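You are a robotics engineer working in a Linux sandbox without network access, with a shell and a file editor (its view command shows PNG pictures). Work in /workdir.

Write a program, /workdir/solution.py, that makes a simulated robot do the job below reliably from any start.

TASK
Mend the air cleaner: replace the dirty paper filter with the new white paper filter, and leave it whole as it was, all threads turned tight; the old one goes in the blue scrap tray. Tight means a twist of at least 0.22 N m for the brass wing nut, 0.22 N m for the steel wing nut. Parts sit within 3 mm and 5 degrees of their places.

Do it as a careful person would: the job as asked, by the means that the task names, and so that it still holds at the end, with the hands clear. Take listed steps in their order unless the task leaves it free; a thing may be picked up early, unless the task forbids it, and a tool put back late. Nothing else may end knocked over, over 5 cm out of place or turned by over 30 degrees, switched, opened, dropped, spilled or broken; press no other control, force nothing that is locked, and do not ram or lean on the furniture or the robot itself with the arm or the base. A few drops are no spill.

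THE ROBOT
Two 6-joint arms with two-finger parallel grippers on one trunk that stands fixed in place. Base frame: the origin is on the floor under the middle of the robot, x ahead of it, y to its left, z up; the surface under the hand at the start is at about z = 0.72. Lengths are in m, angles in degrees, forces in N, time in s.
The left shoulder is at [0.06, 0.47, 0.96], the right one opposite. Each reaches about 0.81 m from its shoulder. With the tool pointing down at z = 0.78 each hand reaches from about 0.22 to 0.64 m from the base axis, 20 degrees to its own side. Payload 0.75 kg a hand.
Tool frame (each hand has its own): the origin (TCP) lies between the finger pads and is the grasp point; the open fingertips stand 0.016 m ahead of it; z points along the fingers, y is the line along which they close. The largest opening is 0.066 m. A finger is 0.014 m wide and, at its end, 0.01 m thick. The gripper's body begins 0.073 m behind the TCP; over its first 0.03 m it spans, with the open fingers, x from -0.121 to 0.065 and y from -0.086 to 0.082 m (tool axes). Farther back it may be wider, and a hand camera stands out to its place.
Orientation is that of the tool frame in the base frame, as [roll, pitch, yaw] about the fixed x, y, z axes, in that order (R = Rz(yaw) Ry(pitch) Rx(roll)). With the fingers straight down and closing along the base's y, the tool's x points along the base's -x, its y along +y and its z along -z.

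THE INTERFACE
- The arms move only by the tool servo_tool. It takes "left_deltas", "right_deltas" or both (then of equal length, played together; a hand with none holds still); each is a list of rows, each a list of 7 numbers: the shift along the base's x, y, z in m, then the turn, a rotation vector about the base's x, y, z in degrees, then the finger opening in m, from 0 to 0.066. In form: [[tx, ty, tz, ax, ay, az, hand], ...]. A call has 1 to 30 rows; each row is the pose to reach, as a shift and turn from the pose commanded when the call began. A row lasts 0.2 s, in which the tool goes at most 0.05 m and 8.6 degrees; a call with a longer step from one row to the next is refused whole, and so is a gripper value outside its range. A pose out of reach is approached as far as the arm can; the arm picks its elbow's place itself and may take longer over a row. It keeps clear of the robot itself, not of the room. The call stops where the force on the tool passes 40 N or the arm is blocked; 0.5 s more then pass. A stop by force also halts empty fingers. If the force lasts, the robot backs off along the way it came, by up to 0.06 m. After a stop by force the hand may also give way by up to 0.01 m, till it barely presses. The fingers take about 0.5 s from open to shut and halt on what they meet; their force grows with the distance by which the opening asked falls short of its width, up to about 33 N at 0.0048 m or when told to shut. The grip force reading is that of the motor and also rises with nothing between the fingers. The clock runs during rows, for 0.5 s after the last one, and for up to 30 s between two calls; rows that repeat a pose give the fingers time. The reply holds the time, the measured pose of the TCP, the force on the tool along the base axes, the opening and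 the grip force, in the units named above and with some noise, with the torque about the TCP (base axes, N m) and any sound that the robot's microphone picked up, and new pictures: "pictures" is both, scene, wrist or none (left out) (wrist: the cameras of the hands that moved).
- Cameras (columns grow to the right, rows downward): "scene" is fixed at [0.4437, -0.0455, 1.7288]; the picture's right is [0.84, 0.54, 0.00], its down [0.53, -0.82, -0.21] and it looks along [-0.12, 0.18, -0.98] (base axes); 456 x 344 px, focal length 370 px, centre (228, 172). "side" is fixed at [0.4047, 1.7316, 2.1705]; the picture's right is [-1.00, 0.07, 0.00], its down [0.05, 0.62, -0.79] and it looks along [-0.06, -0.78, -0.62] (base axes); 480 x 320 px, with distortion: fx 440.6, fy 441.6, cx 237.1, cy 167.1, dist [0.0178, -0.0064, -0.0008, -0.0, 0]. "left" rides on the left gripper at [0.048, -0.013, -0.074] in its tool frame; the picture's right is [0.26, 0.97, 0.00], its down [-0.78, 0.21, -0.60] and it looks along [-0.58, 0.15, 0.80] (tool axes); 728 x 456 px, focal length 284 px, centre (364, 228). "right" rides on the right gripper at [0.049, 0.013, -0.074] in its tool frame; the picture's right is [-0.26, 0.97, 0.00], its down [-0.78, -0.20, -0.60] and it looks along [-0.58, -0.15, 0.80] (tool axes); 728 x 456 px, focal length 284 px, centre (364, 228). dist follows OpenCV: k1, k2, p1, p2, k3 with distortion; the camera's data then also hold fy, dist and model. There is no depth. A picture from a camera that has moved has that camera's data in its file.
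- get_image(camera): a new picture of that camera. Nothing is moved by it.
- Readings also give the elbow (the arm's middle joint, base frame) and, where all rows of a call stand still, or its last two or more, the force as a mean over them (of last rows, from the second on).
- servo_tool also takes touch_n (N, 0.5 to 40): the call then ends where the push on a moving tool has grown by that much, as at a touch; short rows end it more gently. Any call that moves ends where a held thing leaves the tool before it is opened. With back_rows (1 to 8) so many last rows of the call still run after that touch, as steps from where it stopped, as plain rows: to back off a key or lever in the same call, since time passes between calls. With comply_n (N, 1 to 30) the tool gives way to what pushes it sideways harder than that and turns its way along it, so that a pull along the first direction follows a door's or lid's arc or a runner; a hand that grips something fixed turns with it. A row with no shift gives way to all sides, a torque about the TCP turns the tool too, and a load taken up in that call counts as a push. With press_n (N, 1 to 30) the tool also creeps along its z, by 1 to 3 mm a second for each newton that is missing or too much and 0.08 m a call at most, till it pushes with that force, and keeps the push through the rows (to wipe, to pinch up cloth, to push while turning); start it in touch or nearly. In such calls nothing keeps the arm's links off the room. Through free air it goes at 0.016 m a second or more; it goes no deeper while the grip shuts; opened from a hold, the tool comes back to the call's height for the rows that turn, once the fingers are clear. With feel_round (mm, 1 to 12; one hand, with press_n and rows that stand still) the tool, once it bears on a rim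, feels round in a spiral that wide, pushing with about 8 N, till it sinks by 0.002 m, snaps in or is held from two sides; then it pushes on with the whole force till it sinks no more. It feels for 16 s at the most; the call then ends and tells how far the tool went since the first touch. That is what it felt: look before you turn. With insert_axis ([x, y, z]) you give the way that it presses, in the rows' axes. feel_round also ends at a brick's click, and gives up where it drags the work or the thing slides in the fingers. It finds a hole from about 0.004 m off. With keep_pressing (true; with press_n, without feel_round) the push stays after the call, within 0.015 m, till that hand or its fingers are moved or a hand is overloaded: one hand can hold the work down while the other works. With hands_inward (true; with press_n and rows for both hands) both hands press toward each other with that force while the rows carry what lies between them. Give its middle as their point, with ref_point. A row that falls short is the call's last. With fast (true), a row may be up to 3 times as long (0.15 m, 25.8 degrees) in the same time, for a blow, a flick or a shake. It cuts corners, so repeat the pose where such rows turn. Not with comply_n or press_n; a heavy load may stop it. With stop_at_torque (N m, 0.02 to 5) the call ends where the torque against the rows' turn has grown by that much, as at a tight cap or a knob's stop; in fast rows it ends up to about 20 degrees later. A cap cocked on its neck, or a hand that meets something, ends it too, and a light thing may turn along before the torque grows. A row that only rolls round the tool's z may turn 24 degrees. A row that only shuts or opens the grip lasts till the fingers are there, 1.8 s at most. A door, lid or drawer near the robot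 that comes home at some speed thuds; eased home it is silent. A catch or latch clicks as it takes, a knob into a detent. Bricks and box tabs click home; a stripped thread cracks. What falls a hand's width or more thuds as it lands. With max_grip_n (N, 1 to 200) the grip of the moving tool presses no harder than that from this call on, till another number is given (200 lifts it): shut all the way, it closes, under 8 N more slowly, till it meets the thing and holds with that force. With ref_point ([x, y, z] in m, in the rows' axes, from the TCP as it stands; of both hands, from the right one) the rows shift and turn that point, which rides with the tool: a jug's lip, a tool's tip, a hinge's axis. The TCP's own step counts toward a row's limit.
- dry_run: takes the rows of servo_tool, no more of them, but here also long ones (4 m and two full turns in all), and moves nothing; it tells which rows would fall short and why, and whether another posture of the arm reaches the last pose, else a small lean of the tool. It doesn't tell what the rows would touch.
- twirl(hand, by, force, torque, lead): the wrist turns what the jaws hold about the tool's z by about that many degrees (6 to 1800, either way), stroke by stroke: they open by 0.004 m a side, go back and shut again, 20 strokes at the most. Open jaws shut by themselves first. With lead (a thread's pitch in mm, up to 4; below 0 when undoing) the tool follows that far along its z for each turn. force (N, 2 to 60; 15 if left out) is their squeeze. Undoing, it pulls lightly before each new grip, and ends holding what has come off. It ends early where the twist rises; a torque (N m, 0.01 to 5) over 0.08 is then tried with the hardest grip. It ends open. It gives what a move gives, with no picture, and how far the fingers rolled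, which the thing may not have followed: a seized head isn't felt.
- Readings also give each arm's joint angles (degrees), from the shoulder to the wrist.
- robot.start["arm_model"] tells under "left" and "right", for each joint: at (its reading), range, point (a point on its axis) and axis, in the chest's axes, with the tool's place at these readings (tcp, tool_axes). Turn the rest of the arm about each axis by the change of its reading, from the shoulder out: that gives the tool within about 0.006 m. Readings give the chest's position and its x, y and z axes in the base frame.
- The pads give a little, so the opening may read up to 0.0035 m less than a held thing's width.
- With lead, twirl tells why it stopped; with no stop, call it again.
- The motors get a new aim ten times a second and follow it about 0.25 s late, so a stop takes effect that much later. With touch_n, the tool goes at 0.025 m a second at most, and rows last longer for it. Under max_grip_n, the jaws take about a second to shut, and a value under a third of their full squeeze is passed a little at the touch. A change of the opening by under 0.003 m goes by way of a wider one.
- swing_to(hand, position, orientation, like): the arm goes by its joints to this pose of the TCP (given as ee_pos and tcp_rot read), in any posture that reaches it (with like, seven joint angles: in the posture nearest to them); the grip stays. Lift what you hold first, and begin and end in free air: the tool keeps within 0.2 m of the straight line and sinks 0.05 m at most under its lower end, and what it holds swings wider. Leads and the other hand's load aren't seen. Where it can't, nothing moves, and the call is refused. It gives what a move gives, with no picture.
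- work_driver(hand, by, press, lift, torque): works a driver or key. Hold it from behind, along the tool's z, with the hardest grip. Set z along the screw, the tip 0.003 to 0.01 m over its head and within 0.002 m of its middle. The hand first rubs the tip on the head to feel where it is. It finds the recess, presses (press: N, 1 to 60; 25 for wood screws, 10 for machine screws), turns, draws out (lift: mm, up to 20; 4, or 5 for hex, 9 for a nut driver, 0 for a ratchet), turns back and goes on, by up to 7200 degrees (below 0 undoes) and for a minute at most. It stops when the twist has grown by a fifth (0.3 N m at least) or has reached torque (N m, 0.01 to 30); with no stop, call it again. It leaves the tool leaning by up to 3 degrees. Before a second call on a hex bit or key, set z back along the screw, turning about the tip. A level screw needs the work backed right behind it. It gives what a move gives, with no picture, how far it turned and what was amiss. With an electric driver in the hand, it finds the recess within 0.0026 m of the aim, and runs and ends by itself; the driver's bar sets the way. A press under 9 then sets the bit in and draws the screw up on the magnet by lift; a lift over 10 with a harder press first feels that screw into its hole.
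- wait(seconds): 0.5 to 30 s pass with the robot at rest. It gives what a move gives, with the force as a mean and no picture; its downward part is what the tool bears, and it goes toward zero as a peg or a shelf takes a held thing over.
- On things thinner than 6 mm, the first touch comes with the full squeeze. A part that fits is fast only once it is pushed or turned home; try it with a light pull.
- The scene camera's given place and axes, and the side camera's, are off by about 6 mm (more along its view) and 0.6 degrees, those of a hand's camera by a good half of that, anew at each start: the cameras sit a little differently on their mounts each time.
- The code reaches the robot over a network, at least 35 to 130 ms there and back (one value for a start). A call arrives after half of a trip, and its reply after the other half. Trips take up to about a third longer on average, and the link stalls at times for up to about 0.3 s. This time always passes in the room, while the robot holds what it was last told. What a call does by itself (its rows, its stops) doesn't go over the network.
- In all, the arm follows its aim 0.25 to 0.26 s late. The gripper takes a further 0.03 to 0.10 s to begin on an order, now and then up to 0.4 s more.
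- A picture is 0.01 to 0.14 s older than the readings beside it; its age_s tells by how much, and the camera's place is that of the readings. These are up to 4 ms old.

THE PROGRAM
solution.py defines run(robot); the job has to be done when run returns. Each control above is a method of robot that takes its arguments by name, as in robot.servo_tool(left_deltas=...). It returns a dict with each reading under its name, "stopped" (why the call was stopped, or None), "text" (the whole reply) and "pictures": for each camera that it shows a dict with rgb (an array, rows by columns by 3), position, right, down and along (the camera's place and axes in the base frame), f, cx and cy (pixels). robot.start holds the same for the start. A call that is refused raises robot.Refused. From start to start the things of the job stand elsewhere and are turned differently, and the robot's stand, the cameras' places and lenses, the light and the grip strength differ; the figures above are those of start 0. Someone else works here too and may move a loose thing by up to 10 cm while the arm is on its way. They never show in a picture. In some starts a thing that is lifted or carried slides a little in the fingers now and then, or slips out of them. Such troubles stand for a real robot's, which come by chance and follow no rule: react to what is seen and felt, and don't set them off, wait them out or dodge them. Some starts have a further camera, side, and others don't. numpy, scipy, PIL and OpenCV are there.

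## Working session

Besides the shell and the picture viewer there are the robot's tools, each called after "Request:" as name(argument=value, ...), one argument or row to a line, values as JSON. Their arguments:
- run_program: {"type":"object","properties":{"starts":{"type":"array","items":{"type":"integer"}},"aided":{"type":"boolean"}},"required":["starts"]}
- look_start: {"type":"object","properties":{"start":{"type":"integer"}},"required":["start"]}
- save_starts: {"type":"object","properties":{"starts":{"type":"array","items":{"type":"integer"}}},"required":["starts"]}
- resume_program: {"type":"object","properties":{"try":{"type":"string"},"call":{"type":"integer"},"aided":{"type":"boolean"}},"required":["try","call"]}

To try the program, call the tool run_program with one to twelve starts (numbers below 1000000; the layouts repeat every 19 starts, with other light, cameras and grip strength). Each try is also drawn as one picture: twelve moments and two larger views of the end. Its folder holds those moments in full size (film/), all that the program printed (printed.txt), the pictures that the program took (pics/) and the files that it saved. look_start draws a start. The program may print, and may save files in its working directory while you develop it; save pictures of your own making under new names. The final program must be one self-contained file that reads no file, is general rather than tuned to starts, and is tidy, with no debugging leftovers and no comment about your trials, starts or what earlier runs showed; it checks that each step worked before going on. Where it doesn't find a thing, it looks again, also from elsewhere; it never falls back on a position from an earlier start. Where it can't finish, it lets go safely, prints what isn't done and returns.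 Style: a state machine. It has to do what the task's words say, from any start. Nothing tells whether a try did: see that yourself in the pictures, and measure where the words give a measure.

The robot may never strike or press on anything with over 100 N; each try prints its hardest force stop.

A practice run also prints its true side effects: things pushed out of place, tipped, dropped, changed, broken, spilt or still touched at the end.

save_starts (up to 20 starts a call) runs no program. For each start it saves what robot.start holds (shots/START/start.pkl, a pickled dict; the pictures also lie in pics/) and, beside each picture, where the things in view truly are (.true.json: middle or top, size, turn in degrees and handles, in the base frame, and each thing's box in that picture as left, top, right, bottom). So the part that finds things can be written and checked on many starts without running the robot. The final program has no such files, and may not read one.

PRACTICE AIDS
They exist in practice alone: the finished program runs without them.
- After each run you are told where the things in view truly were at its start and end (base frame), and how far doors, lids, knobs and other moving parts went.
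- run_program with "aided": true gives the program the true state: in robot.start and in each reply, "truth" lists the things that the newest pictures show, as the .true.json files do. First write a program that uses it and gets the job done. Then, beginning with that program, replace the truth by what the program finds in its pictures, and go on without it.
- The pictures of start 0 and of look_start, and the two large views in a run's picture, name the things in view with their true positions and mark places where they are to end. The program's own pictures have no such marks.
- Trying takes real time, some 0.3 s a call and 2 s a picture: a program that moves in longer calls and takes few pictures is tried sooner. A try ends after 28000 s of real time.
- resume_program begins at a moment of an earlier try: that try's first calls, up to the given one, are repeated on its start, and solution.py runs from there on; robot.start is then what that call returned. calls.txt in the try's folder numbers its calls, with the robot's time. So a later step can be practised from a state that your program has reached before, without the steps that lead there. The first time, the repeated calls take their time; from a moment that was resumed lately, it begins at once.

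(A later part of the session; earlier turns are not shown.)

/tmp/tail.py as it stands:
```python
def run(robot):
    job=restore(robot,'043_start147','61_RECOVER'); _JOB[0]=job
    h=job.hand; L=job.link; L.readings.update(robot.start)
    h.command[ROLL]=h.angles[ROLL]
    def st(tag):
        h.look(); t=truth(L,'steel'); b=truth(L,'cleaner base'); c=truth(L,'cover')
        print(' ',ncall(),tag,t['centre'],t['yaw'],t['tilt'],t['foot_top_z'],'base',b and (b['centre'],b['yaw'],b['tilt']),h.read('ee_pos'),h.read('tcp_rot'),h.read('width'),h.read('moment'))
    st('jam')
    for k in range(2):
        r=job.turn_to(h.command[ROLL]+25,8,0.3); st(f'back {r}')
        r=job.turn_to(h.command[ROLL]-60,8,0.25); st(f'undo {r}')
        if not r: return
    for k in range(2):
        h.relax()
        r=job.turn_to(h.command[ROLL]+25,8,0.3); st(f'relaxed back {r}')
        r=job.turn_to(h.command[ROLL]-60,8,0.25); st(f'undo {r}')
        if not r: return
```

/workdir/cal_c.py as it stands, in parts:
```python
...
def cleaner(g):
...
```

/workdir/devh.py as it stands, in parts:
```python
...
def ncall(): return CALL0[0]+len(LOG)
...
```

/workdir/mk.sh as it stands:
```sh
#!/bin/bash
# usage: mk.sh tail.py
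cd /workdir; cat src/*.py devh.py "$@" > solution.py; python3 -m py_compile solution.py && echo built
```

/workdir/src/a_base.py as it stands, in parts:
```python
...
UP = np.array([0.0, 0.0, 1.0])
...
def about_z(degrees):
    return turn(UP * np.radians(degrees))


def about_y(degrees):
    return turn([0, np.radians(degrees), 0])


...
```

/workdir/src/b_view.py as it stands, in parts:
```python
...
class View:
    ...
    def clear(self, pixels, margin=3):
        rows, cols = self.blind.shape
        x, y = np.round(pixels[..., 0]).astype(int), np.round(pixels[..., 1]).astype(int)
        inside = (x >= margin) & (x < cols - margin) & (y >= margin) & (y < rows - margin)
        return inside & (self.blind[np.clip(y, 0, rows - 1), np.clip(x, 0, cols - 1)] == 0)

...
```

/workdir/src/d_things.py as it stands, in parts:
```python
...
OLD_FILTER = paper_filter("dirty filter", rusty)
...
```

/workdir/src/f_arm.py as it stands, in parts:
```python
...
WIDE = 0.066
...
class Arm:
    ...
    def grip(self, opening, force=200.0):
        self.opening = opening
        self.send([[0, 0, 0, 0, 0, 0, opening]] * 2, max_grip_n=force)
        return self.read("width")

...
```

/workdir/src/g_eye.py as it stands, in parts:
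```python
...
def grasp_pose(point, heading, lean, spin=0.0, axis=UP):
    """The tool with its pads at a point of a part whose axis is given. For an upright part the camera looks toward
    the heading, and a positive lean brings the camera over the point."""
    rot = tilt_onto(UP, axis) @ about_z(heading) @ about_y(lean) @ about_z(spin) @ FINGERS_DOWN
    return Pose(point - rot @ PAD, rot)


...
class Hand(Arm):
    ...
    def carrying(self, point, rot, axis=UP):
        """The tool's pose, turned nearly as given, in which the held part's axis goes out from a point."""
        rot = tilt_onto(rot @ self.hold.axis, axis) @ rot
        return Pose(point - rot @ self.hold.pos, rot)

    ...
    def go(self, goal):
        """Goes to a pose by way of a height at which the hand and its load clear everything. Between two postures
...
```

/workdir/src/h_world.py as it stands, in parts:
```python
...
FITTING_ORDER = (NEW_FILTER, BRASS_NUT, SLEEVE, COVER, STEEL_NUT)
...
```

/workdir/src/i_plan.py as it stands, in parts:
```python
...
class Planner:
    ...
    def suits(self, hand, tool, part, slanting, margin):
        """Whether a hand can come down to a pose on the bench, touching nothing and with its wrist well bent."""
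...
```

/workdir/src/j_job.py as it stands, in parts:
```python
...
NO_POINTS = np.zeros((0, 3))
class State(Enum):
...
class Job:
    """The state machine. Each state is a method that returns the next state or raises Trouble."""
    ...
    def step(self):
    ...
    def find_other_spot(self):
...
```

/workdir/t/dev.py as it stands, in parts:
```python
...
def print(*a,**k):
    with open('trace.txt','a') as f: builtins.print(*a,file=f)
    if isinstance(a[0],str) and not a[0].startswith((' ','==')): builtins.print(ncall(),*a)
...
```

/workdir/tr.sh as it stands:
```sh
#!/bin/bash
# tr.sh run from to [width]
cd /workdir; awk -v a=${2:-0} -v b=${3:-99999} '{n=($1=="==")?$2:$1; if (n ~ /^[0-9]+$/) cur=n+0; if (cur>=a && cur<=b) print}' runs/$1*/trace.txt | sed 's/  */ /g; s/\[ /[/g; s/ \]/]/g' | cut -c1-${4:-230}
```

```bash
cd /workdir && cat src/d_things.py
```

```text
# ---------------------------------------------------------------- the things of the job

BENCH_Z = 0.72
PLATE_TOP = 0.0124
STUD_TOP = 0.181
NECK = 0.03  # the cleaner's radius between its plate and its flange


def glaring(r, g, b):
    return (r > 250) & (g > 240) & (b > 235)


def wooden(r, g, b):
    warm = (r > 0.99 * g) & (r < 1.35 * g) & (r > 1.04 * b) & (g > 0.98 * b) & (g < 1.65 * b)
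    return warm & (r > 110) | glaring(r, g, b)


def grey(r, g, b):
    return np.maximum(r, b) < 1.35 * np.minimum(g, np.minimum(r, b)) + 8


def dark(r, g, b):
    return grey(r, g, b) & ((g < 150) | ~wooden(r, g, b))


def blue(r, g, b):
    return (b > 1.25 * r + 8) & (b > 1.1 * g)


def orange(r, g, b):
    return ((r > 1.5 * g) | (r > 250) & (g < 220)) & (r > 1.55 * b) & (r > 120)


def rusty(r, g, b):
    return (r > 1.18 * g) & (g < 1.3 * b) & (r < 2 * g)


def yellow(r, g, b):
    return (g > 1.4 * b) & (r < 1.5 * g)


@dataclass(eq=False)
class Thing:
    """What a thing looks like. Its origin is the middle of its underside."""
    name: str
    shape: Shape
    radius: float
    height: float
    rings: list  # the solids that look the same however it is turned
    paints: list  # (radius, height, colour, least share) of circles of known colour on or round it
    is_round: bool = True

    @property
    def middle(self):
        return UP * self.height / 2

    def painted(self, view, pose, shifts, count=None):
        """For each shift of the pose, whether the (first so many) colours are right, and by how much."""
        shares = np.array([view.share(pose.at(circle(radius, z, 16)[0]), shifts, colour) - least
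                           for radius, z, colour, least in self.paints[:count]])
        return shares.min(0) >= 0, shares.mean(0)


@dataclass
class Gate:
    """A height of a part over the bench at which an opening in it has to be aimed with care."""
    height: float
    mouth: float  # how high that opening is on the part
    play: float  # how far off the middle it may be
    beyond: float = -0.008  # how far the part is sent on from there
    through: float = -0.003  # how far it has to get


@dataclass(eq=False)
class Part(Thing):
    """A loose part of the cleaner."""
    seat: float = 0.0  # the height over the bench at which it belongs
    gates: tuple = ()  # on its way down
    pad: float = 0.0  # the height on the part at which the finger pads take it
    width: float = 0.0
    opening: float = 0.066
    squeeze: float = 200.0
    pitch: float = 0.0
    travel: float = 0.0  # the length of thread between resting on the stud and tight


def oblong(x, y):
    return np.array([[1, 1], [-1, 1], [-1, -1], [1, -1]]) * [x, y]


def wing_nut(radius, height, bore):
    wing = Slab([(0.0074, 0.0026), (0.0148, 0.0052), (0.0187, 0.0121), (0.0167, 0.0174), (0.0094, 0.0168),
                 (0.0055, 0.009)], -0.0018, 0.0018)
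    upright = turn([np.pi / 2, 0, 0])
    return Shape(("boss", Tube(radius, 0, height, bore)), ("wings", wing, Pose(rot=upright)),
                 ("wings", wing, Pose(rot=about_z(180) @ upright)))


def paper_filter(name, colour):
    shape = Shape(("sole", Tube(0.029, 0, 0.004, shows="top foot")),
                  ("pleats", Tube(0.0213, 0.004, 0.058, shows="sides")),
                  ("cap", Tube(0.0227, 0.058, 0.06, 0.0046, "top bore")))
    return Part(name, shape, 0.029, 0.06, ["cap"], [(0.014, 0.06, colour, 0.6)],
                seat=0.066, gates=(Gate(0.124, 0.057, 0.0024), Gate(0.08, 0.057, 0.0008, -0.0055, -0.0022)),
                pad=0.054, width=0.0445, squeeze=16)


BASE = Thing(
    "air cleaner", Shape(("plate", Slab(oblong(0.08, 0.06), 0, PLATE_TOP)),
                         ("flange", Tube(0.0451, 0.062, 0.07, 0.0411, "top bore")),
                         ("floor", Tube(0.0445, 0.062, 0.066, shows="")),
                         ("spigot", Tube(0.011, 0.066, 0.074, shows="top foot")),
                         ("stud", Tube(0.0039, 0.074, 0.137, shows="sides")),
                         ("stud", Tube(0.0029, 0.137, 0.1798, shows="sides")),
                         ("tip", Tube(0.0019, 0.1798, STUD_TOP, shows="top"))),
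    0.046, STUD_TOP, ["flange", "tip"], [(0.043, 0.07, grey, 0.5), (0.115, 0, wooden, 0.3)], is_round=False)
TRAY = Thing(
    "scrap tray", Shape(("walls", Slab(oblong(0.064, 0.054), 0, 0.03))),
    0.075, 0.03, [], [(0.045, 0.02, blue, 0.75), (0.095, 0, wooden, 0.4)], is_round=False)
COVER = Part(
    "cover", Shape(("skirt", Tube(0.0398, 0, 0.08, shows="sides")),
                   ("skirt", Dome((0.0398, 0), (0.0397, 0.08), (0.0365, 0.0873))),
                   ("lid", Tube(0.0365, 0.08, 0.0873, shows="top")),
                   ("knob", Tube(0.0199, 0.0896, 0.1014, shows="top foot sides")),
                   ("hole", Tube(0.01, 0.1, 0.102, 0.0038, "bore"))),
    0.04, 0.102, ["lid", "knob"], [(0.029, 0.088, dark, 0.7)],
    seat=0.066, gates=(Gate(0.096, 0.085, 0.0018), Gate(0.07, 0, 0.0013, -0.006, -0.001)), pad=0.1, width=0.0394)
SLEEVE = Part(
    "foam sleeve", Shape(("foam", Tube(0.0289, 0, 0.044, 0.0236, "top foot sides bore depth"))),
    0.029, 0.044, ["foam"], [(0.0263, 0.044, yellow, 0.6)],
    seat=0.07, gates=(Gate(0.126, 0, 0.0009), Gate(0.07, 0, 0.0015, -0.002, 0.003)), pad=0.036, width=0.057, squeeze=14)
SLEEVE_EXIT = Gate(0.08, SLEEVE.height, 0.0009, 0.008, 0.003)  # where its top meets the filter's cap on the way up
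STEEL_NUT = Part(
    "steel wing nut", wing_nut(0.0071, 0.0086, 0.0033), 0.019, 0.018, ["boss"],
    [(0.0052, 0.0086, grey, 0.4), (0.026, 0, wooden, 0.2)], is_round=False,
    seat=0.168, gates=(Gate(STUD_TOP, 0, 0.0013),), pad=0.0115, width=0.013, opening=0.046,
    pitch=0.001, travel=0.007)
BRASS_NUT = Part(
    "brass wing nut", wing_nut(0.0079, 0.0092, 0.0043), 0.019, 0.018, ["boss"],
    [(0.0061, 0.0092, yellow, 0.4), (0.026, 0, wooden, 0.2)], is_round=False,
    seat=0.126, gates=(Gate(STUD_TOP, 0, 0.0022),), pad=0.0115, width=0.0147, opening=0.046,
    pitch=0.00125, travel=0.0078)
OLD_FILTER = paper_filter("dirty filter", rusty)
NEW_FILTER = paper_filter("new filter", orange)


def best_yaw(view, shape, pose, shifts, parts=None, step=10):
    """The pose, shifted and turned about its own axis, in which a shape lies best on the picture's edges."""
    tries = []
    for yaw in np.arange(-90, 90, step):
        turned = pose @ Pose(rot=about_z(yaw))
        ranked, scores = best_shifts(view, shape, turned, shifts, parts)
        tries.append((scores[0], turned.shifted(ranked[0])))
    return max(tries, key=lambda entry: entry[0])[1]


def standing_fits(view, thing, guess, reach, sink=0.006):
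    """Fits, the likeliest first, of a thing that stands within reach of a guess, its height known to within
    `sink`. In a wide search the colour round it has to be right too."""
    top, colours = UP * thing.height, None if reach > 0.1 else 1
    step = 1.5 * np.linalg.norm(guess.at(top) - view.camera.pos) / view.focal[0]
    shifts = grid(span(reach, step), span(reach, step), [0]) @ guess.rot.T
    shifts = shifts[view.clear(view.project(guess.at(top) + shifts))]
    if len(shifts) == 0:
        return
    right, scores = thing.painted(view, guess, shifts, colours)
    shifts, scores = shifts[right], 0.3 * scores[right]
    if thing.rings and len(shifts):
        points, along = thing.shape.edges(UP, thing.rings)
        points, along = guess.at(points), along @ guess.rot.T
        scores += in_batches(lambda batch: agreement(view, points + batch[:, None], along, 1.5), shifts, 500)
    for _ in range(6):
        if len(shifts) == 0:
            return
        pose = guess.shifted(shifts[np.argmax(scores)])
        others = np.linalg.norm(shifts - shifts[np.argmax(scores)], axis=1) > 0.6 * thing.radius
        shifts, scores = shifts[others], scores[others]
        near = sight_shifts(view, pose.at(top), (2 if thing.rings else 5) * step, 2 * sink, max(sink, 0.003))
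        if thing.is_round:
            pose = pose.shifted(best_shifts(view, thing.shape, pose, near)[0][0])
        else:
            pose = best_yaw(view, thing.shape, pose, near)
        pose, support = fit(view, thing.shape, pose, top, (0.01, 0.01, sink), (1.2, 1.2, 8), reaches=(3, 3, 2, 2))
        yield pose, support * thing.painted(view, pose, NO_SHIFT, colours)[0][0]


def tippings(pose, pivot, tilts):
    """The pose, tipped about a pivot toward all sides by each of some angles."""
    return [pose @ Pose().turned(about_z(yaw) @ about_y(tilt), pivot) for tilt in tilts
            for yaw in np.linspace(0, 360, int(33 * np.sin(np.radians(tilt))) + 1, endpoint=False)]


def tilted_fits(view, part, guesses, shifts):
    """Fits, the likeliest first, of a round part from some poses that are each tried with all the shifts."""
    radius, z, colour, _ = part.paints[0]
    body = part.shape.pieces[0][1]
    skin = np.vstack([circle(radius, z, 12)[0], circle(body.radius, (body.low + body.high) / 2, 24)[0]])
    starts = []
    for guess in guesses:
        showing = guess.at(skin[~part.shape.hides(skin, guess.inverse().at(view.camera.pos))])
        coloured = shifts[view.shows(showing + shifts[:, None], colour).mean(1) > 0.55]
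        if len(coloured):
            ranked, scores = best_shifts(view, part.shape, guess, coloured)
            starts.append((scores[0], guess.shifted(ranked[0])))
    for _, start in sorted(starts, key=lambda entry: -entry[0])[:8]:
        yield fit(view, part.shape, start, part.middle, 0.008, (6, 6, 0), (5, 4, 3, 2, 2))


def loose_fits(view, part, point, reach):
    """Fits of a part that stands, leans or lies within reach of a point on the bench."""
    foot = Pose([*point[:2], BENCH_Z])
    yield from standing_fits(view, part, foot.shifted(UP * PLATE_TOP / 2), reach, 0.008)
    if part.is_round:
        rims = np.vstack([part.shape.edges(UP)[0], circle(part.radius, 0)[0]])
        guesses = [guess.shifted(UP * (BENCH_Z - guess.at(rims)[:, 2].min()))
                   for guess in tippings(foot, part.middle, (15, 30, 45, 60, 76, 93))]
        yield from tilted_fits(view, part, guesses, grid(span(reach, 0.003), span(reach, 0.003), [0]))


def fits_near(view, part, known):
    """Fits of a loose part close to its known pose."""
    if not known.tilted:
        return standing_fits(view, part, Pose(known.pos), 0.025)
    near = sight_shifts(view, known.at(part.middle), 0.02, 0.012)
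    return tilted_fits(view, part, tippings(known, part.middle, (0, 8)), near)


def find_tray(view, guess, reach):
    """Where the tray is within reach of a guess, told from where its blue ends; None if it isn't there."""
    shifts, rim = grid(span(reach, 0.002), span(reach, 0.002), [0]), TRAY.shape.edges(UP)[0]
    inside, outside = (view.share(guess.at(rim * [size, size, 1]), shifts, blue) for size in (0.92, 1.12))
    scores = inside - outside
    return guess.shifted(shifts[scores > scores.max() - 0.03].mean(0)) if scores.max() > 0.8 else None


def locate(view, shape, guess, pivot, across, tilt, parts=None, rings=None):
    """Fits of a shape that is at most `across` m and `tilt` degrees from a guess, the likeliest first. Given rings
    round the pivot, it finds those first and then swings the rest into place."""
    near = sight_shifts(view, guess.at(pivot), across, min(across, 0.03), max(0.002, across / 6))
    for pose in likely_poses(view, shape, guess, near, across / 3, rings or parts):
        if rings:
            pose, _ = fit(view, shape, pose, pivot, 0.01, 0.01, (4, 3), rings)
            pose = best_turn(view, shape, pose, pivot, tilt, parts)
        yield fit(view, shape, pose, pivot, across / 2, (tilt / 2, tilt / 2, 1.5), (4, 3, 2, 2), parts, prior=guess)
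```

```bash
cd /workdir && for f in runs/0{39,40,43,47,49}_*/printed.txt; do grep -v "is mended" $f | sed "s|^|${f:5:12} |" | cut -c1-150; done; ls runs/*/fell.pkl; grep -h "^FELL\|^DROP" runs/*/trace.txt | cut -c1-200 | head -70
```

```text
039_start57/ 382 PUT_ON: the new filter does not go down to its seat
039_start57/ 434 CHECK: the new filter is not on its seat
039_start57/ 520 CHECK: the new filter is not on its seat
039_start57/ 720 PICK_UP: the foam sleeve is not where it was
039_start58/ 319 PUT_ON: the left arm stopped: stopped in row 8 (left hand): the held thing left the tool; the commanded pose is now the measured one
039_start58/ 554 PICK_UP: the left arm stopped: stopped in row 4 (left hand): the held thing left the tool; the commanded pose is now the measured one
039_start63/ 544 PICK_UP: the cover is not where it was
039_start63/ 627 CHECK: the cover is not on its seat
039_start63/ 715 PICK_UP: the right arm cannot reach [ 0.537 -0.138  0.738]
039_start66/ 310 PICK_UP: the new filter is not where it was
039_start66/ 586 PUT_ON: the cover does not go down to its seat
039_start70/ 89 CHOOSE: no hand can take the cover to its next place
039_start70/ 94 CHOOSE: no hand can take the cover to its next place
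039_start70/ 98 CHOOSE: no hand can take the cover to its next place
039_start70/ 102 CHOOSE: no hand can take the cover to its next place
039_start70/ 106 CHOOSE: no hand can take the cover to its next place
039_start70/ 110 CHOOSE: no hand can take the cover to its next place
039_start70/ 114 CHOOSE: no hand can take the cover to its next place
039_start70/ 117 not done: dirty filter, new filter, brass wing nut, foam sleeve, cover, steel wing nut
039_start71/ 111 LIFT_OFF: the right arm stopped: stopped in row 2 (right hand): the held thing left the tool; the commanded pose is now the measured 
039_start71/ 332 LIFT_OFF: the dirty filter has slipped out of the fingers
039_start71/ 333 RECOVER: the right arm stopped: stopped in row 1 (right hand): the held thing left the tool; the commanded pose is now the measured o
039_start71/ 453 CHECK: the new filter is not on its seat
039_start71/ 680 PUT_ON: the foam sleeve does not go down to its seat
039_start72/ 522 CHECK: the foam sleeve is not on its seat
039_start74/ 398 CHECK: the new filter is not on its seat
040_start87/ 645 CHECK: the cover is not on its seat
040_start87/ 748 PUT_ON: the cover meets something on the cleaner
040_start87/ 835 PUT_ON: the cover meets something on the cleaner
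040_start87/ 867 PUT_ON: the cover meets something on the cleaner
040_start89/ 258 LIFT_OFF: the foam sleeve does not come off
040_start89/ 539 PICK_UP: the right arm stopped: out of reach
040_start90/ 624 CHECK: the cover is not on its seat
040_start92/ 376 PUT_ON: the new filter meets something on the cleaner
040_start94/ 338 PICK_UP: the new filter is not where it was
043_start146 333 PUT_ON: the cleaner is not where it was
043_start146 336 PUT_ON: the cleaner is not where it was
043_start147 61 UNSCREW: the steel wing nut jams
043_start147 98 UNSCREW: the fingers did not close on the steel wing nut as they should
043_start147 149 SURVEY: the steel wing nut is not to be seen
043_start147 594 PICK_UP: the fingers do not get down beside the foam sleeve
043_start147 763 PICK_UP: the steel wing nut has been moved
043_start147 798 CHOOSE: no hand can take the steel wing nut to its next place
043_start147 837 CHOOSE: no hand can take the steel wing nut to its next place
043_start147 872 CHOOSE: no hand can take the steel wing nut to its next place
043_start147 907 CHOOSE: no hand can take the steel wing nut to its next place
043_start147 946 CHOOSE: no hand can take the steel wing nut to its next place
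043_start147 950 not done: steel wing nut
043_start87/ 327 PICK_UP: the new filter has been moved
047_start147 582 TIGHTEN: the fingers did not close on the brass wing nut as they should
047_start152 661 PICK_UP: the steel wing nut is not where it was
047_start157 620 CHECK: the foam sleeve is not on its seat
047_start165 893 CHECK: the steel wing nut is not on its seat
047_start53/ 354 PUT_ON: the left arm stopped: stopped in row 10 (left hand): the held thing left the tool; the commanded pose is now the measured one
047_start71/ 341 PUT_ON: the left arm stopped: stopped in row 8 (left hand): the held thing left the tool; the commanded pose is now the measured one
047_start71/ 659 CHOOSE: no hand can take the cover to its next place
047_start71/ 695 CHOOSE: no hand can take the cover to its next place
047_start71/ 731 CHOOSE: no hand can take the cover to its next place
047_start71/ 767 CHOOSE: no hand can take the cover to its next place
047_start71/ 799 CHOOSE: no hand can take the cover to its next place
047_start71/ 835 CHOOSE: no hand can take the cover to its next place
047_start71/ 867 CHOOSE: no hand can take the cover to its next place
047_start71/ 903 CHOOSE: no hand can take the cover to its next place
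047_start71/ 939 CHOOSE: no hand can take the cover to its next place
047_start71/ 943 not done: cover, steel wing nut
049_start147 52 LIFT_OFF: the right arm stopped: stopped in row 2 (right hand): the held thing left the tool; the commanded pose is now the measured o
049_start169 634 PICK_UP: the steel wing nut is not where it was
049_start170 465 PICK_UP: the foam sleeve is not where it was
049_start173 291 LIFT_OFF: the dirty filter has slipped out of the fingers
049_start173 292 RECOVER: the right arm stopped: stopped in row 1 (right hand): the held thing left the tool; the commanded pose is now the measured o
049_start175 296 LIFT_OFF: the dirty filter has slipped out of the fingers
049_start175 297 RECOVER: the right arm stopped: stopped in row 1 (right hand): the held thing left the tool; the commanded pose is now the measured o
049_start175 543 PICK_UP: the foam sleeve is not where it was
049_start175 582 PICK_UP: the fingers do not get down beside the foam sleeve
049_start175 818 TIGHTEN: the left arm stopped: out of reach
049_start183 333 PICK_UP: the left arm stopped: stopped in row 5 (left hand): the held thing left the tool; the commanded pose is now the measured one
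049_start184 735 CHECK: the steel wing nut is not on its seat
049_start185 631 PICK_UP: the steel wing nut is not where it was
049_start71/ 385 PUT_ON: the new filter meets something on the cleaner
049_start71/ 625 PICK_UP: the fingers do not get down beside the cover
049_start71/ 730 CHECK: the cover is not on its seat
049_start71/ 862 PUT_ON: the cover does not pass along the stud
049_start71/ 966 PUT_ON: the cover does not pass along the stud
runs/031_start38/fell.pkl
runs/031_start39/fell.pkl
runs/031_start40/fell.pkl
runs/031_start42/fell.pkl
runs/031_start43/fell.pkl
runs/031_start44/fell.pkl
runs/031_start47/fell.pkl
runs/031_start53/fell.pkl
DROP steel wing nut row 11/24 at [404.  140.8 924.7] rel [ -3.   92.4 207.1]
FELL steel wing nut scene 65 {'centre': [0.402, 0.141, 0.729], 'yaw': -2.0, 'tilt': 0} [-5.  92.7 11.4]
DROP cover row 2/13 at [431.9  55.9 926.3] rel [ 26.7   6.  207.7]
FELL cover scene 105 {'centre': [0.416, 0.061, 0.856], 'yaw': -52.0, 'tilt': 27} [ 10.8  11.1 137.4]
DROP steel wing nut row 5/12 at [371.  135.7 925.1] rel [111.1 -23.3 204.5]
FELL steel wing nut scene 67 {'centre': [0.37, 0.126, 0.729], 'yaw': 123.0, 'tilt': 0} [110.1 -33.    8.4]
DROP cover row 7/13 at [413.8 250.4 926.8] rel [155.5  92.6 207.6]
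FELL cover scene 108 {'centre': [0.412, 0.244, 0.771], 'yaw': -63.0, 'tilt': 0} [153.7  86.2  51.8]
DROP foam sleeve row 9/14 at [402.1  10.2 917.3] rel [ 144.3 -147.1  199.3]
FELL foam sleeve scene 151 {'centre': [0.416, -0.049, 0.749], 'yaw': -160.0, 'tilt': 90} [ 158.1 -206.3   31. ]
DROP brass wing nut row 3/15 at [313.7 146.  925.7] rel [ 53.7 -13.4 205.5]
FELL brass wing nut scene 214 {'centre': [0.311, 0.136, 0.743], 'yaw': 104.0, 'tilt': 0} [ 51.  -23.4  22.7]
DROP dirty filter row 2/23 at [260.3 147.  932.6] rel [  2.1 -10.3 214.5]
FELL dirty filter scene 254 {'centre': [0.284, 0.031, 0.756], 'yaw': 103.0, 'tilt': 128} [  25.8 -126.3   37.9]
DROP steel wing nut row 19/23 at [310.2 248.4 878.9] rel [  9.  155.5 156.6]
FELL steel wing nut scene 72 {'centre': [0.313, 0.254, 0.729], 'yaw': -144.0, 'tilt': 0} [ 11.9 161.1   6.6]
DROP cover row 6/13 at [428.5  17.5 923. ] rel [123.6 -78.9 197.2]
FELL cover scene 115 {'centre': [0.501, -0.059, 0.76], 'yaw': -139.0, 'tilt': 90} [ 196.1 -155.4   34.2]
DROP foam sleeve row 0/15 at [303.3  99.6 920.2] rel [ -2.    2.6 195.2]
FELL foam sleeve scene 173 {'centre': [0.305, 0.097, 0.812], 'yaw': -90.0, 'tilt': 0} [-0.3  0.1 87. ]
DROP steel wing nut row 10/19 at [443.3  83.4 926.3] rel [ 85.3  29.4 206.7]
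FELL steel wing nut scene 67 {'centre': [0.442, 0.079, 0.729], 'yaw': 151.0, 'tilt': 0} [84.  25.   9.5]
DROP cover row 5/14 at [424.2 143.4 923.9] rel [ 65.8  88.4 204.8]
FELL cover scene 105 {'centre': [0.45, 0.218, 0.76], 'yaw': -31.0, 'tilt': 90} [ 91.7 163.   41. ]
DROP foam sleeve row 0/12 at [358.2  53.3 914.7] rel [ -0.3  -1.8 195.9]
FELL foam sleeve scene 152 {'centre': [0.357, 0.049, 0.812], 'yaw': -89.0, 'tilt': 0} [-1.5 -6.1 93.2]
DROP steel wing nut row 3/12 at [408.4 146.4 923.5] rel [ 52.6   0.3 204.8]
FELL steel wing nut scene 71 {'centre': [0.41, 0.149, 0.743], 'yaw': 121.0, 'tilt': 0} [54.2  3.  24.4]
DROP cover row 9/13 at [506.1 234.4 875.3] rel [152.2  86.6 155.7]
FELL cover scene 118 {'centre': [0.504, 0.236, 0.771], 'yaw': -70.0, 'tilt': 0} [150.1  88.2  51.4]
DROP foam sleeve row 40/54 at [503.1  44.8 925.9] rel [ 149.8 -103.5  206.9]
FELL foam sleeve scene 171 {'centre': [0.522, 0.023, 0.749], 'yaw': 45.0, 'tilt': 90} [ 168.8 -125.4   30. ]
DROP brass wing nut row 12/27 at [411.4 250.3 926.6] rel [ 54.9 104.2 208. ]
FELL brass wing nut scene 234 {'centre': [0.41, 0.253, 0.729], 'yaw': -168.0, 'tilt': 0} [ 53.5 106.9  10.3]
DROP dirty filter row 23/53 at [367.8  30.1 939.9] rel [  13.6 -117.7  221.1]
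FELL dirty filter scene 277 {'centre': [0.489, 0.034, 0.745], 'yaw': -20.0, 'tilt': 96} [ 134.8 -113.9   26.2]
DROP new filter row 2/12 at [357.6 318.3 815.5] rel [  3.4 170.4  96.7]
FELL new filter scene 304 {'centre': [0.36, 0.321, 0.75], 'yaw': 32.0, 'tilt': 0} [  5.8 173.1  31.2]
DROP steel wing nut row 15/21 at [ 535.  -140.5  924.4] rel [125.6 -87.5 204.1]
FELL steel wing nut scene 67 {'centre': [0.531, -0.136, 0.729], 'yaw': -44.0, 'tilt': 0} [121.6 -83.    8.7]
DROP cover row 2/16 at [424.7 -75.8 926.1] rel [ 16.4 -21.2 207.4]
FELL cover scene 117 {'centre': [0.413, -0.064, 0.856], 'yaw': -118.0, 'tilt': 26} [  4.7  -9.4 137.3]
DROP steel wing nut row 0/13 at [406.2 148.2 911.6] rel [ -0.5  -0.3 192.1]
FELL steel wing nut scene 71 {'centre': [0.405, 0.15, 0.903], 'yaw': 113.0, 'tilt': 0} [ -1.7   1.4 183.5]
DROP steel wing nut row 3/13 at [493.  139.5 929.3] rel [ 35.2  41.  210.6]
FELL steel wing nut scene 76 {'centre': [0.492, 0.141, 0.743], 'yaw': 113.0, 'tilt': 0} [34.3 42.5 24.3]
DROP cover row 10/15 at [618.5 187.1 900.5] rel [164.9  88.5 182.3]
FELL cover scene 148 {'centre': [0.866, 0.029, 0.76], 'yaw': -128.0, 'tilt': 90} [412.4 -69.6  41.8]
DROP foam sleeve row 2/13 at [476.4 108.4 926.3] rel [ 23.5  10.2 209.5]
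FELL foam sleeve scene 199 {'centre': [0.547, 0.13, 0.742], 'yaw': -62.0, 'tilt': 180} [94.1 31.8 25.2]
DROP brass wing nut row 5/13 at [508.3 198.7 926.2] rel [ 50.8  99.9 207.5]
FELL brass wing nut scene 259 {'centre': [0.507, 0.2, 0.729], 'yaw': 131.0, 'tilt': 0} [ 49.5 101.2  10.3]
DROP dirty filter row 2/52 at [454.   93.6 923.6] rel [  4.6  -1.5 208.1]
FELL dirty filter scene 302 {'centre': [0.454, 0.098, 0.874], 'yaw': -95.0, 'tilt': 10} [  4.6   2.9 158.4]
```

```bash
cd /workdir && cat > t/topple.py <<'EOF'
import random
RNG=random.Random()
def topple(job):
    hand,part=job.hand,job.part
    spots=job.bench.spots(part,job.cleaner.pose,NO_POINTS)[:150]
    for _ in range(400):
        spot=spots[RNG.randrange(len(spots))]; heading=RNG.uniform(0,360); tilt=RNG.choice((-1,1))*48
        axis=about_z(heading)@about_y(tilt)@UP
        tool=hand.carrying(spot+UP*0.055,grasp_pose(np.zeros(3),heading,job.plan.lean,axis=axis).rot,axis)
        if job.planner.suits(hand,tool,part,False,0.012): break
    else: print('NO TOPPLE POSE'); tool=hand.pose
    hand.go(tool); hand.grip(WIDE); hand.part=None
    job.failed=State.PUT_ON; job.state=State.RECOVER; job.surveyed=False
def cycles(job,part,n):
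    keep=set(job.finished)
    job.finished={OLD_FILTER,*FITTING_ORDER[:FITTING_ORDER.index(part)]}
    ok=True
    for c in range(n+1):
        job.troubles.clear(); job.detours.clear(); job.planner.failures.clear(); n0=ncall()
        while job.state not in (State.PUT_ON,State.LEAVE): job.step()
        ok=job.state is State.PUT_ON
        print(f'CYCLE {part.name} {c} {"ok" if ok else "FAILED"} in {ncall()-n0} calls')
        if not ok: break
        if c<n:
            try: topple(job)
            except Trouble as e: print('topple trouble',e); job.failed=State.PUT_ON; job.state=State.RECOVER; job.surveyed=False
    if ok:
        job.state=job.find_other_spot(); job.step()
    job.finished=keep
    return ok
def run(robot):
    job=Job(robot); RNG.seed(str(robot.start['left_ee_pos']))
    job.step()
    for part,n in PLAN:
        if part in job.cleaner.parts:
            while job.state is not State.LEAVE and not (part in job.bench.standing and job.state is State.CHOOSE): job.step()
        if job.state is State.LEAVE or not cycles(job,part,n): break
EOF
echo 'PLAN=[(NEW_FILTER,3)]' > /tmp/plan.py; ./mk.sh t/dev.py /tmp/plan.py t/topple.py; cat tc.sh
```

```text
built
#!/bin/bash
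# tc.sh run from to word : compact trace, truth lines reduced to one part
cd /workdir; ./tr.sh $1 $2 $3 300 | grep -v ' turn False' | python3 -c "
import sys,re
out=[]
for l in sys.stdin:
    l=l.rstrip()
    if l.startswith(' T '): out[-1]+=' T '+' '.join(x.strip() for x in l[3:].split('|') if '$4' in x)
    else: out.append(re.sub(r'( 0\.0){3,}',' 0..',re.sub(r'(new f|brass|foam |dirty)\[.*?\] ','',l)).replace('array','').replace('n0.0! b0.0! f0.0!','')[:230])
print('\n'.join(out))"
```

Request:
run_program(
  starts=[0,4,2,17],
  aided=true,
)

```text
start 0: the program ran to its end; ended at 1980 s after 882 calls; force stops 0; side effects: none; picture: runs/051_start0/film.png
truly, at the start (base frame, m): white paper filter middle [0.397, 0.321, 0.75], turned -51.0 degrees; air cleaner cover middle [0.405, 0.05, 0.837], turned -90.0 degrees; steel wing nut middle [0.405, 0.05, 0.897], turned -90.0 degrees; scrap top [0.4, -0.15, 0.724], turned -90.0 degrees; air cleaner base middle [0.405, 0.05, 0.81], turned -90.0 degrees; blue scrap tray middle [0.4, -0.15, 0.735], turned -90.0 degrees
truly, at the end (base frame, m): white paper filter middle [0.553, 0.132, 0.746], turned -8.0 degrees; air cleaner cover middle [0.405, 0.05, 0.837], turned -90.0 degrees; steel wing nut middle [0.405, 0.05, 0.897], turned -90.0 degrees; scrap top [0.4, -0.15, 0.724], turned -90.0 degrees; air cleaner base middle [0.405, 0.05, 0.81], turned -90.0 degrees; blue scrap tray middle [0.4, -0.15, 0.735], turned -90.0 degrees
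truly, parts that move: pliers jaw turns from 0 (shut) to 32 (open) degrees: 0 at the start, 0 to 0 on the way, 0 at the end
31 CYCLE new filter 0 ok in 17 calls
74 SURVEY: the new filter is not to be seen
100 PICK_UP: the new filter is not where it was
129 SURVEY: the new filter is not to be seen
162 SURVEY: the new filter is not to be seen
195 PICK_UP: the new filter is not where it was
230 PICK_UP: the new filter is not where it was
257 PICK_UP: the new filter is not where it was
290 PICK_UP: the new filter is not where it was
338 CYCLE new filter 1 ok in 303 calls
378 SURVEY: the new filter is not to be seen
401 PICK_UP: the new filter is not where it was
427 SURVEY: the new filter is not to be seen
451 SURVEY: the new filter is not to be seen
544 CYCLE new filter 2 ok in 203 calls
638 SURVEY: the new filter is not to be seen
669 SURVEY: the new filter is not to be seen
700 SURVEY: the new filter is not to be seen
735 SURVEY: the new filter is not to be seen
766 SURVEY: the new filter is not to be seen
793 SURVEY: the new filter is not to be seen
824 SURVEY: the new filter is not to be seen
851 SURVEY: the new filter is not to be seen
882 SURVEY: the new filter is not to be seen
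882 CYCLE new filter 3 FAILED in 335 calls

start 4: the program ran to its end; ended at 721 s after 357 calls; force stops 0; side effects: none; picture: runs/051_start4/film.png
truly, at the start (base frame, m): white paper filter middle [0.35, 0.269, 0.75], turned -111.0 degrees; air cleaner cover middle [0.355, 0.05, 0.837], turned -90.0 degrees; steel wing nut middle [0.355, 0.05, 0.897], turned -90.0 degrees; scrap top [0.35, -0.15, 0.724], turned -90.0 degrees; air cleaner base middle [0.355, 0.05, 0.81], turned -90.0 degrees; blue scrap tray middle [0.35, -0.15, 0.735], turned -90.0 degrees
truly, at the end (base frame, m): white paper filter middle [0.466, 0.292, 0.746], turned 166.0 degrees; air cleaner cover middle [0.355, 0.05, 0.837], turned -90.0 degrees; steel wing nut middle [0.355, 0.05, 0.897], turned -90.0 degrees; scrap top [0.35, -0.15, 0.724], turned -90.0 degrees; air cleaner base middle [0.355, 0.05, 0.81], turned -90.0 degrees; microfibre cloth middle [0.39, -0.471, 0.723]
truly, parts that move: pliers jaw turns from 0 (shut) to 32 (open) degrees: 0 at the start, 0 to 0 on the way, 0 at the end
35 CYCLE new filter 0 ok in 21 calls
90 SURVEY: the new filter is not to be seen
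121 PICK_UP: the new filter is not where it was
156 PICK_UP: the new filter is not where it was
205 SURVEY: the new filter is not to be seen
236 PICK_UP: the new filter is not where it was
263 PICK_UP: the new filter is not where it was
299 PICK_UP: the new filter is not where it was
322 PICK_UP: the new filter is not where it was
357 PICK_UP: the new filter is not where it was
357 CYCLE new filter 1 FAILED in 319 calls

start 2: the program ran to its end; ended at 498 s after 257 calls; force stops 0; side effects: none; picture: runs/051_start2/film.png
truly, at the start (base frame, m): white paper filter middle [0.438, 0.138, 0.75], turned 160.0 degrees; air cleaner cover middle [0.305, 0.1, 0.837], turned -90.0 degrees; steel wing nut middle [0.305, 0.1, 0.897], turned -90.0 degrees; scrap top [0.3, -0.1, 0.724], turned -90.0 degrees; blue scrap tray middle [0.3, -0.1, 0.735], turned -90.0 degrees; air cleaner base middle [0.305, 0.1, 0.81], turned -90.0 degrees; torch middle [0.545, -0.23, 0.742], turned -90.0 degrees
truly, at the end (base frame, m): white paper filter middle [0.398, 0.313, 0.746], turned -20.0 degrees; air cleaner cover middle [0.305, 0.1, 0.837], turned -90.0 degrees; steel wing nut middle [0.305, 0.1, 0.897], turned -90.0 degrees; scrap top [0.3, -0.1, 0.724], turned -90.0 degrees; air cleaner base middle [0.305, 0.1, 0.81], turned -90.0 degrees; microfibre cloth middle [0.341, -0.421, 0.723]; nut driver middle [0.59, -0.45, 0.735], turned -92.0 degrees
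truly, parts that move: pliers jaw turns from 0 (shut) to 32 (open) degrees: 0 at the start, 0 to 0 on the way, 0 at the end
30 CYCLE new filter 0 ok in 16 calls
61 PICK_UP: the new filter is not where it was
86 PICK_UP: the new filter is not where it was
113 PICK_UP: the new filter is not where it was
136 PICK_UP: the new filter is not where it was
163 PICK_UP: the new filter is not where it was
188 PICK_UP: the new filter is not where it was
211 PICK_UP: the new filter is not where it was
234 PICK_UP: the new filter is not where it was
257 PICK_UP: the new filter is not where it was
257 CYCLE new filter 1 FAILED in 223 calls

start 17: the program ran to its end; ended at 742 s after 345 calls; force stops 0; side effects: none; picture: runs/051_start17/film.png
truly, at the start (base frame, m): white paper filter middle [0.339, 0.23, 0.75], turned -105.0 degrees; air cleaner cover middle [0.405, 0.0, 0.837], turned -90.0 degrees; steel wing nut middle [0.405, 0.0, 0.897], turned -90.0 degrees; scrap top [0.4, -0.2, 0.724], turned -90.0 degrees; air cleaner base middle [0.405, 0.0, 0.81], turned -90.0 degrees; blue scrap tray middle [0.4, -0.2, 0.735], turned -90.0 degrees
truly, at the end (base frame, m): white paper filter middle [0.466, 0.262, 0.746], turned 178.0 degrees; air cleaner cover middle [0.405, 0.0, 0.837], turned -90.0 degrees; steel wing nut middle [0.405, 0.0, 0.897], turned -90.0 degrees; scrap top [0.4, -0.2, 0.724], turned -90.0 degrees; air cleaner base middle [0.405, 0.0, 0.81], turned -90.0 degrees; microfibre cloth middle [0.441, -0.521, 0.723]
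31 CYCLE new filter 0 ok in 17 calls
71 SURVEY: the new filter is not to be seen
104 SURVEY: the new filter is not to be seen
137 SURVEY: the new filter is not to be seen
168 SURVEY: the new filter is not to be seen
204 PICK_UP: the new filter is not where it was
234 PICK_UP: the new filter is not where it was
269 SURVEY: the new filter is not to be seen
305 PICK_UP: the new filter is not where it was
345 PICK_UP: the new filter is not where it was
345 CYCLE new filter 1 FAILED in 311 calls
```

```bash
cd /workdir; ./tc.sh 051_start2 14 140 white | cut -c1-260
```

```text
 14 loose left at [427.7 143. 720.] (([438.6, 135.6, 718.]), ([0.01, -0.01, 1.])) 0.96
 14 search new filter (([438.6, 135.6, 718.]), ([0.01, -0.01, 1.]), 0) T white [438 138] z0 t0 | base [0.305, 0.1] y-90.0
== 14 CHOOSE sim 38 real 70
 plan left lean 20 take 54 [0.4386 0.1356 0.721] leave 99 None
== 14 PICK_UP new filter sim 38 real 71
 16 bench (([438.2, 138.3, 720.]), 0) 0.98 T white [438 138] z0 t0 | base [0.305, 0.1] y-90.0
 18 bench (([439.2, 137.7, 720.4]), 0) 0.99 T white [438 138] z0 t0 | base [0.305, 0.1] y-90.0
 20 bench (([439.5, 137.3, 720.9]), 0) 0.92 T white [438 138] z0 t0 | base [0.305, 0.1] y-90.0
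 22 trim 2 rounds left [0.1 0.1 0.7]
 25 slide True off [0.4 0.4 0.5] F [2.7, -1.6, 4.0]
 26 trim 1 rounds left [0.2 0.4 0.1]
 27 grip (0, 16) w 0.0439 f 16.1
 30 hold [-20.3 0.9 56.4] ax [21.6 -0.9] w 0.0439 H0.95/1 T white [435 139] z24 t0 | base [0.305, 0.1] y-90.0
CYCLE new filter 0 ok in 16 calls
 34 grip (0.066,) w 0.0661 f 0.0
== 34 RECOVER new filter sim 68 real 119
 35 grip (0.066,) w 0.0661 f 0.0
 37 grip (0.066,) w 0.0661 f 0.0
== 38 SURVEY new filter sim 72 real 124
 43 inspect ok site [298.2 102.1 720.3] y-88.2 sag [-0.8 1.5 0.] cover[0.3 -0.3 66.2] steel[-0.4 0.1 167.4] 0.37 0.88 0.88 0.88 .. 14 .. 0.88 0.93 0.93 c0.89 s0.95 T white [398 313] z-14 t96
 43 crooked new filter False [0. 0. 66.] ax [0. 0. 1.] 0.92 0.92 0.92 0.91 n0.58!
 43 bears new filter False n0.58!
 44 inspect ok site [298. 101.1 720.4] y-88.3 sag [-0.8 1.4 0.] cover[0.3 -0.2 66.1] steel[-0.4 0.1 167.4] 0.9 0.9 0.92 0.92 c0.89 s0.95 T white [398 313] z-14 t96
 49 inspect ok site [309.5 97.7 720.7] y-86.8 sag [2.1 2.7 0.] cover[0.2 -0.3 65.9] steel[-0.5 -0.6 169.1] 0.34 0.86 0.86 0.86 .. 14 .. 0.86 0.88 0.88 c0.89 s0.88 T white [398 313] z-14 t96
 49 crooked new filter False [0. 0. 66.] ax [0. 0. 1.] 0.89 0.89 0.89 0.89 n0.7!
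 49 bears new filter False n0.7!
 50 inspect ok site [308.8 98.5 720.3] y-86.6 sag [2.1 2.4 0.] cover[-0.9 -0.4 67.] steel[-0.6 -0.5 168.9] 0.88 0.88 0.88 0.88 .. 14 .. 0.88 0.89 0.89 c0.89 s0.91 T white [398 313] z-14 t96
 54 loose left at [447.8 136.3 720.] None
 56 loose left at [400.4 303.3 720.] (([391. , 283.6, 749.4]), ([0.24, 0.97, -0.1])) 0.96
 56 search new filter (([391. , 283.6, 749.4]), ([0.24, 0.97, -0.1]), -104) T white [398 313] z-14 t96 | base [0.305, 0.1] y-90.0
== 56 CHOOSE new filter sim 113 real 201
 plan left lean 40 take -99 [0.391 0.2836 0.7524] slanting leave 99 None
== 56 PICK_UP new filter sim 113 real 202
 59 bench (([398.2, 287.1, 740.1]), -104) [0.23 0.97 -0.04] 0.91 T white [398 313] z-14 t96 | base [0.305, 0.1] y-90.0
 61 bench TROUBLE T white [398 313] z-14 t96 | base [0.305, 0.1] y-90.0
PICK_UP: the new filter is not where it was
== 61 RECOVER new filter sim 125 real 216
 62 grip (0.066,) w 0.0661 f 0.2
 64 grip (0.066,) w 0.0661 f 0.1
== 65 SURVEY new filter sim 130 real 222
 70 inspect ok site [298.7 101.1 718.6] y-87.9 sag [-1. 1.6 0.] cover[-0.2 -0.6 67.] steel[-0.6 -0.6 169.] 0.37 0.92 0.91 0.91 c0.91 s0.96 T white [398 313] z-14 t96
 75 inspect ok site [310.3 97.2 720.3] y-86.7 sag [2.1 2.5 0.] cover[-0.9 -0.6 67.1] steel[-0.6 -0.5 169.1] 0.33 0.88 0.88 0.89 .. 14 .. 0.88 0.87 0.87 c0.89 s0.93 T white [398 313] z-14 t96
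 79 loose left at [448.4 137.7 720.] None
 81 loose left at [400. 304.4 720.] (([390.9, 283.4, 748.6]), ([0.25, 0.96, -0.1])) 1.0
 81 search new filter (([390.9, 283.4, 748.6]), ([0.25, 0.96, -0.1]), -104) T white [398 313] z-14 t96 | base [0.305, 0.1] y-90.0
== 81 CHOOSE new filter sim 158 real 266
 plan left lean 40 take -99 [0.3909 0.2834 0.7516] slanting leave 99 None
== 81 PICK_UP new filter sim 158 real 267
 84 bench (([398.4, 286.8, 740.]), -104) [0.23 0.97 -0.04] 0.91 T white [398 313] z-14 t96 | base [0.305, 0.1] y-90.0
 86 bench TROUBLE T white [398 313] z-14 t96 | base [0.305, 0.1] y-90.0
PICK_UP: the new filter is not where it was
== 86 RECOVER new filter sim 168 real 279
 87 grip (0.066,) w 0.0661 f 0.1
 89 grip (0.066,) w 0.0661 f 0.0
== 90 SURVEY new filter sim 173 real 284
 95 inspect ok site [299.2 101. 718.2] y-88.0 sag [-1.1 1.6 0.] cover[-0. -0.5 67.] steel[-0.6 -0.7 169.1] 0.36 0.92 0.91 0.91 c0.9 s0.96 T white [398 313] z-14 t96
 100 inspect ok site [310.1 96.9 720.4] y-86.7 sag [2.1 2.5 0.] cover[-0.5 -0.4 66.5] steel[-0.5 -0.5 169.] 0.32 0.87 0.87 0.87 .. 14 .. 0.87 0.85 0.85 c0.89 s0.93 T white [398 313] z-14 t96
 104 loose left at [448.4 137. 720.] None
 106 loose left at [400.5 303.7 720.] (([391.5, 283.2, 748.6]), ([0.24, 0.96, -0.1])) 0.99
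 106 search new filter (([391.5, 283.2, 748.6]), ([0.24, 0.96, -0.1]), -104) T white [398 313] z-14 t96 | base [0.305, 0.1] y-90.0
== 106 CHOOSE new filter sim 200 real 328
 plan left lean 35 take -99 [0.3915 0.2832 0.7516] slanting leave 99 None
== 106 PICK_UP new filter sim 200 real 329
 109 bench (([398.2, 286.7, 739.2]), -104) [0.23 0.97 -0.04] 0.92 T white [398 313] z-14 t96 | base [0.305, 0.1] y-90.0
 111 bench (([398.3, 286. , 740.6]), -104) [0.23 0.97 -0.04] 0.96 T white [398 313] z-14 t96 | base [0.305, 0.1] y-90.0
 113 bench TROUBLE T white [398 313] z-14 t96 | base [0.305, 0.1] y-90.0
PICK_UP: the new filter is not where it was
== 113 RECOVER new filter sim 213 real 346
 114 grip (0.066,) w 0.0661 f 0.0
 116 grip (0.066,) w 0.0661 f 0.0
== 117 SURVEY new filter sim 218 real 350
 122 inspect ok site [299. 100.9 719.] y-88.1 sag [-1.1 1.7 0.] cover[-0. -0.5 66.6] steel[-0.6 -0.7 168.8] 0.36 0.9 0.89 0.89 c0.9 s0.95 T white [398 313] z-14 t96
 127 inspect ok site [310.4 96.9 720.3] y-86.8 sag [2.1 2.4 0.] cover[-1.3 -0.7 67.5] steel[0.4 -0. 167.6] 0.33 0.88 0.88 0.88 .. 14 .. 0.88 0.9 0.9 c0.89 s0.9 T white [398 313] z-14 t96
 131 loose left at [448.6 137.9 720.] None
 133 loose left at [400.2 304.2 720.] (([391.1, 283.3, 749.2]), ([0.24, 0.96, -0.1])) 0.97
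 133 search new filter (([391.1, 283.3, 749.2]), ([0.24, 0.96, -0.1]), -104) T white [398 313] z-14 t96 | base [0.305, 0.1] y-90.0
== 133 CHOOSE new filter sim 246 real 394
 plan left lean 35 take -99 [0.3911 0.2833 0.7522] slanting leave 99 None
== 133 PICK_UP new filter sim 246 real 394
 136 bench TROUBLE 0.55 0.51 T white [398 313] z-14 t96 | base [0.305, 0.1] y-90.0
PICK_UP: the new filter is not where it was
== 136 RECOVER new filter sim 256 real 406
 137 grip (0.066,) w 0.0661 f 0.1
 139 grip (0.066,) w 0.0661 f 0.0
== 140 SURVEY new filter sim 261 real 410
```

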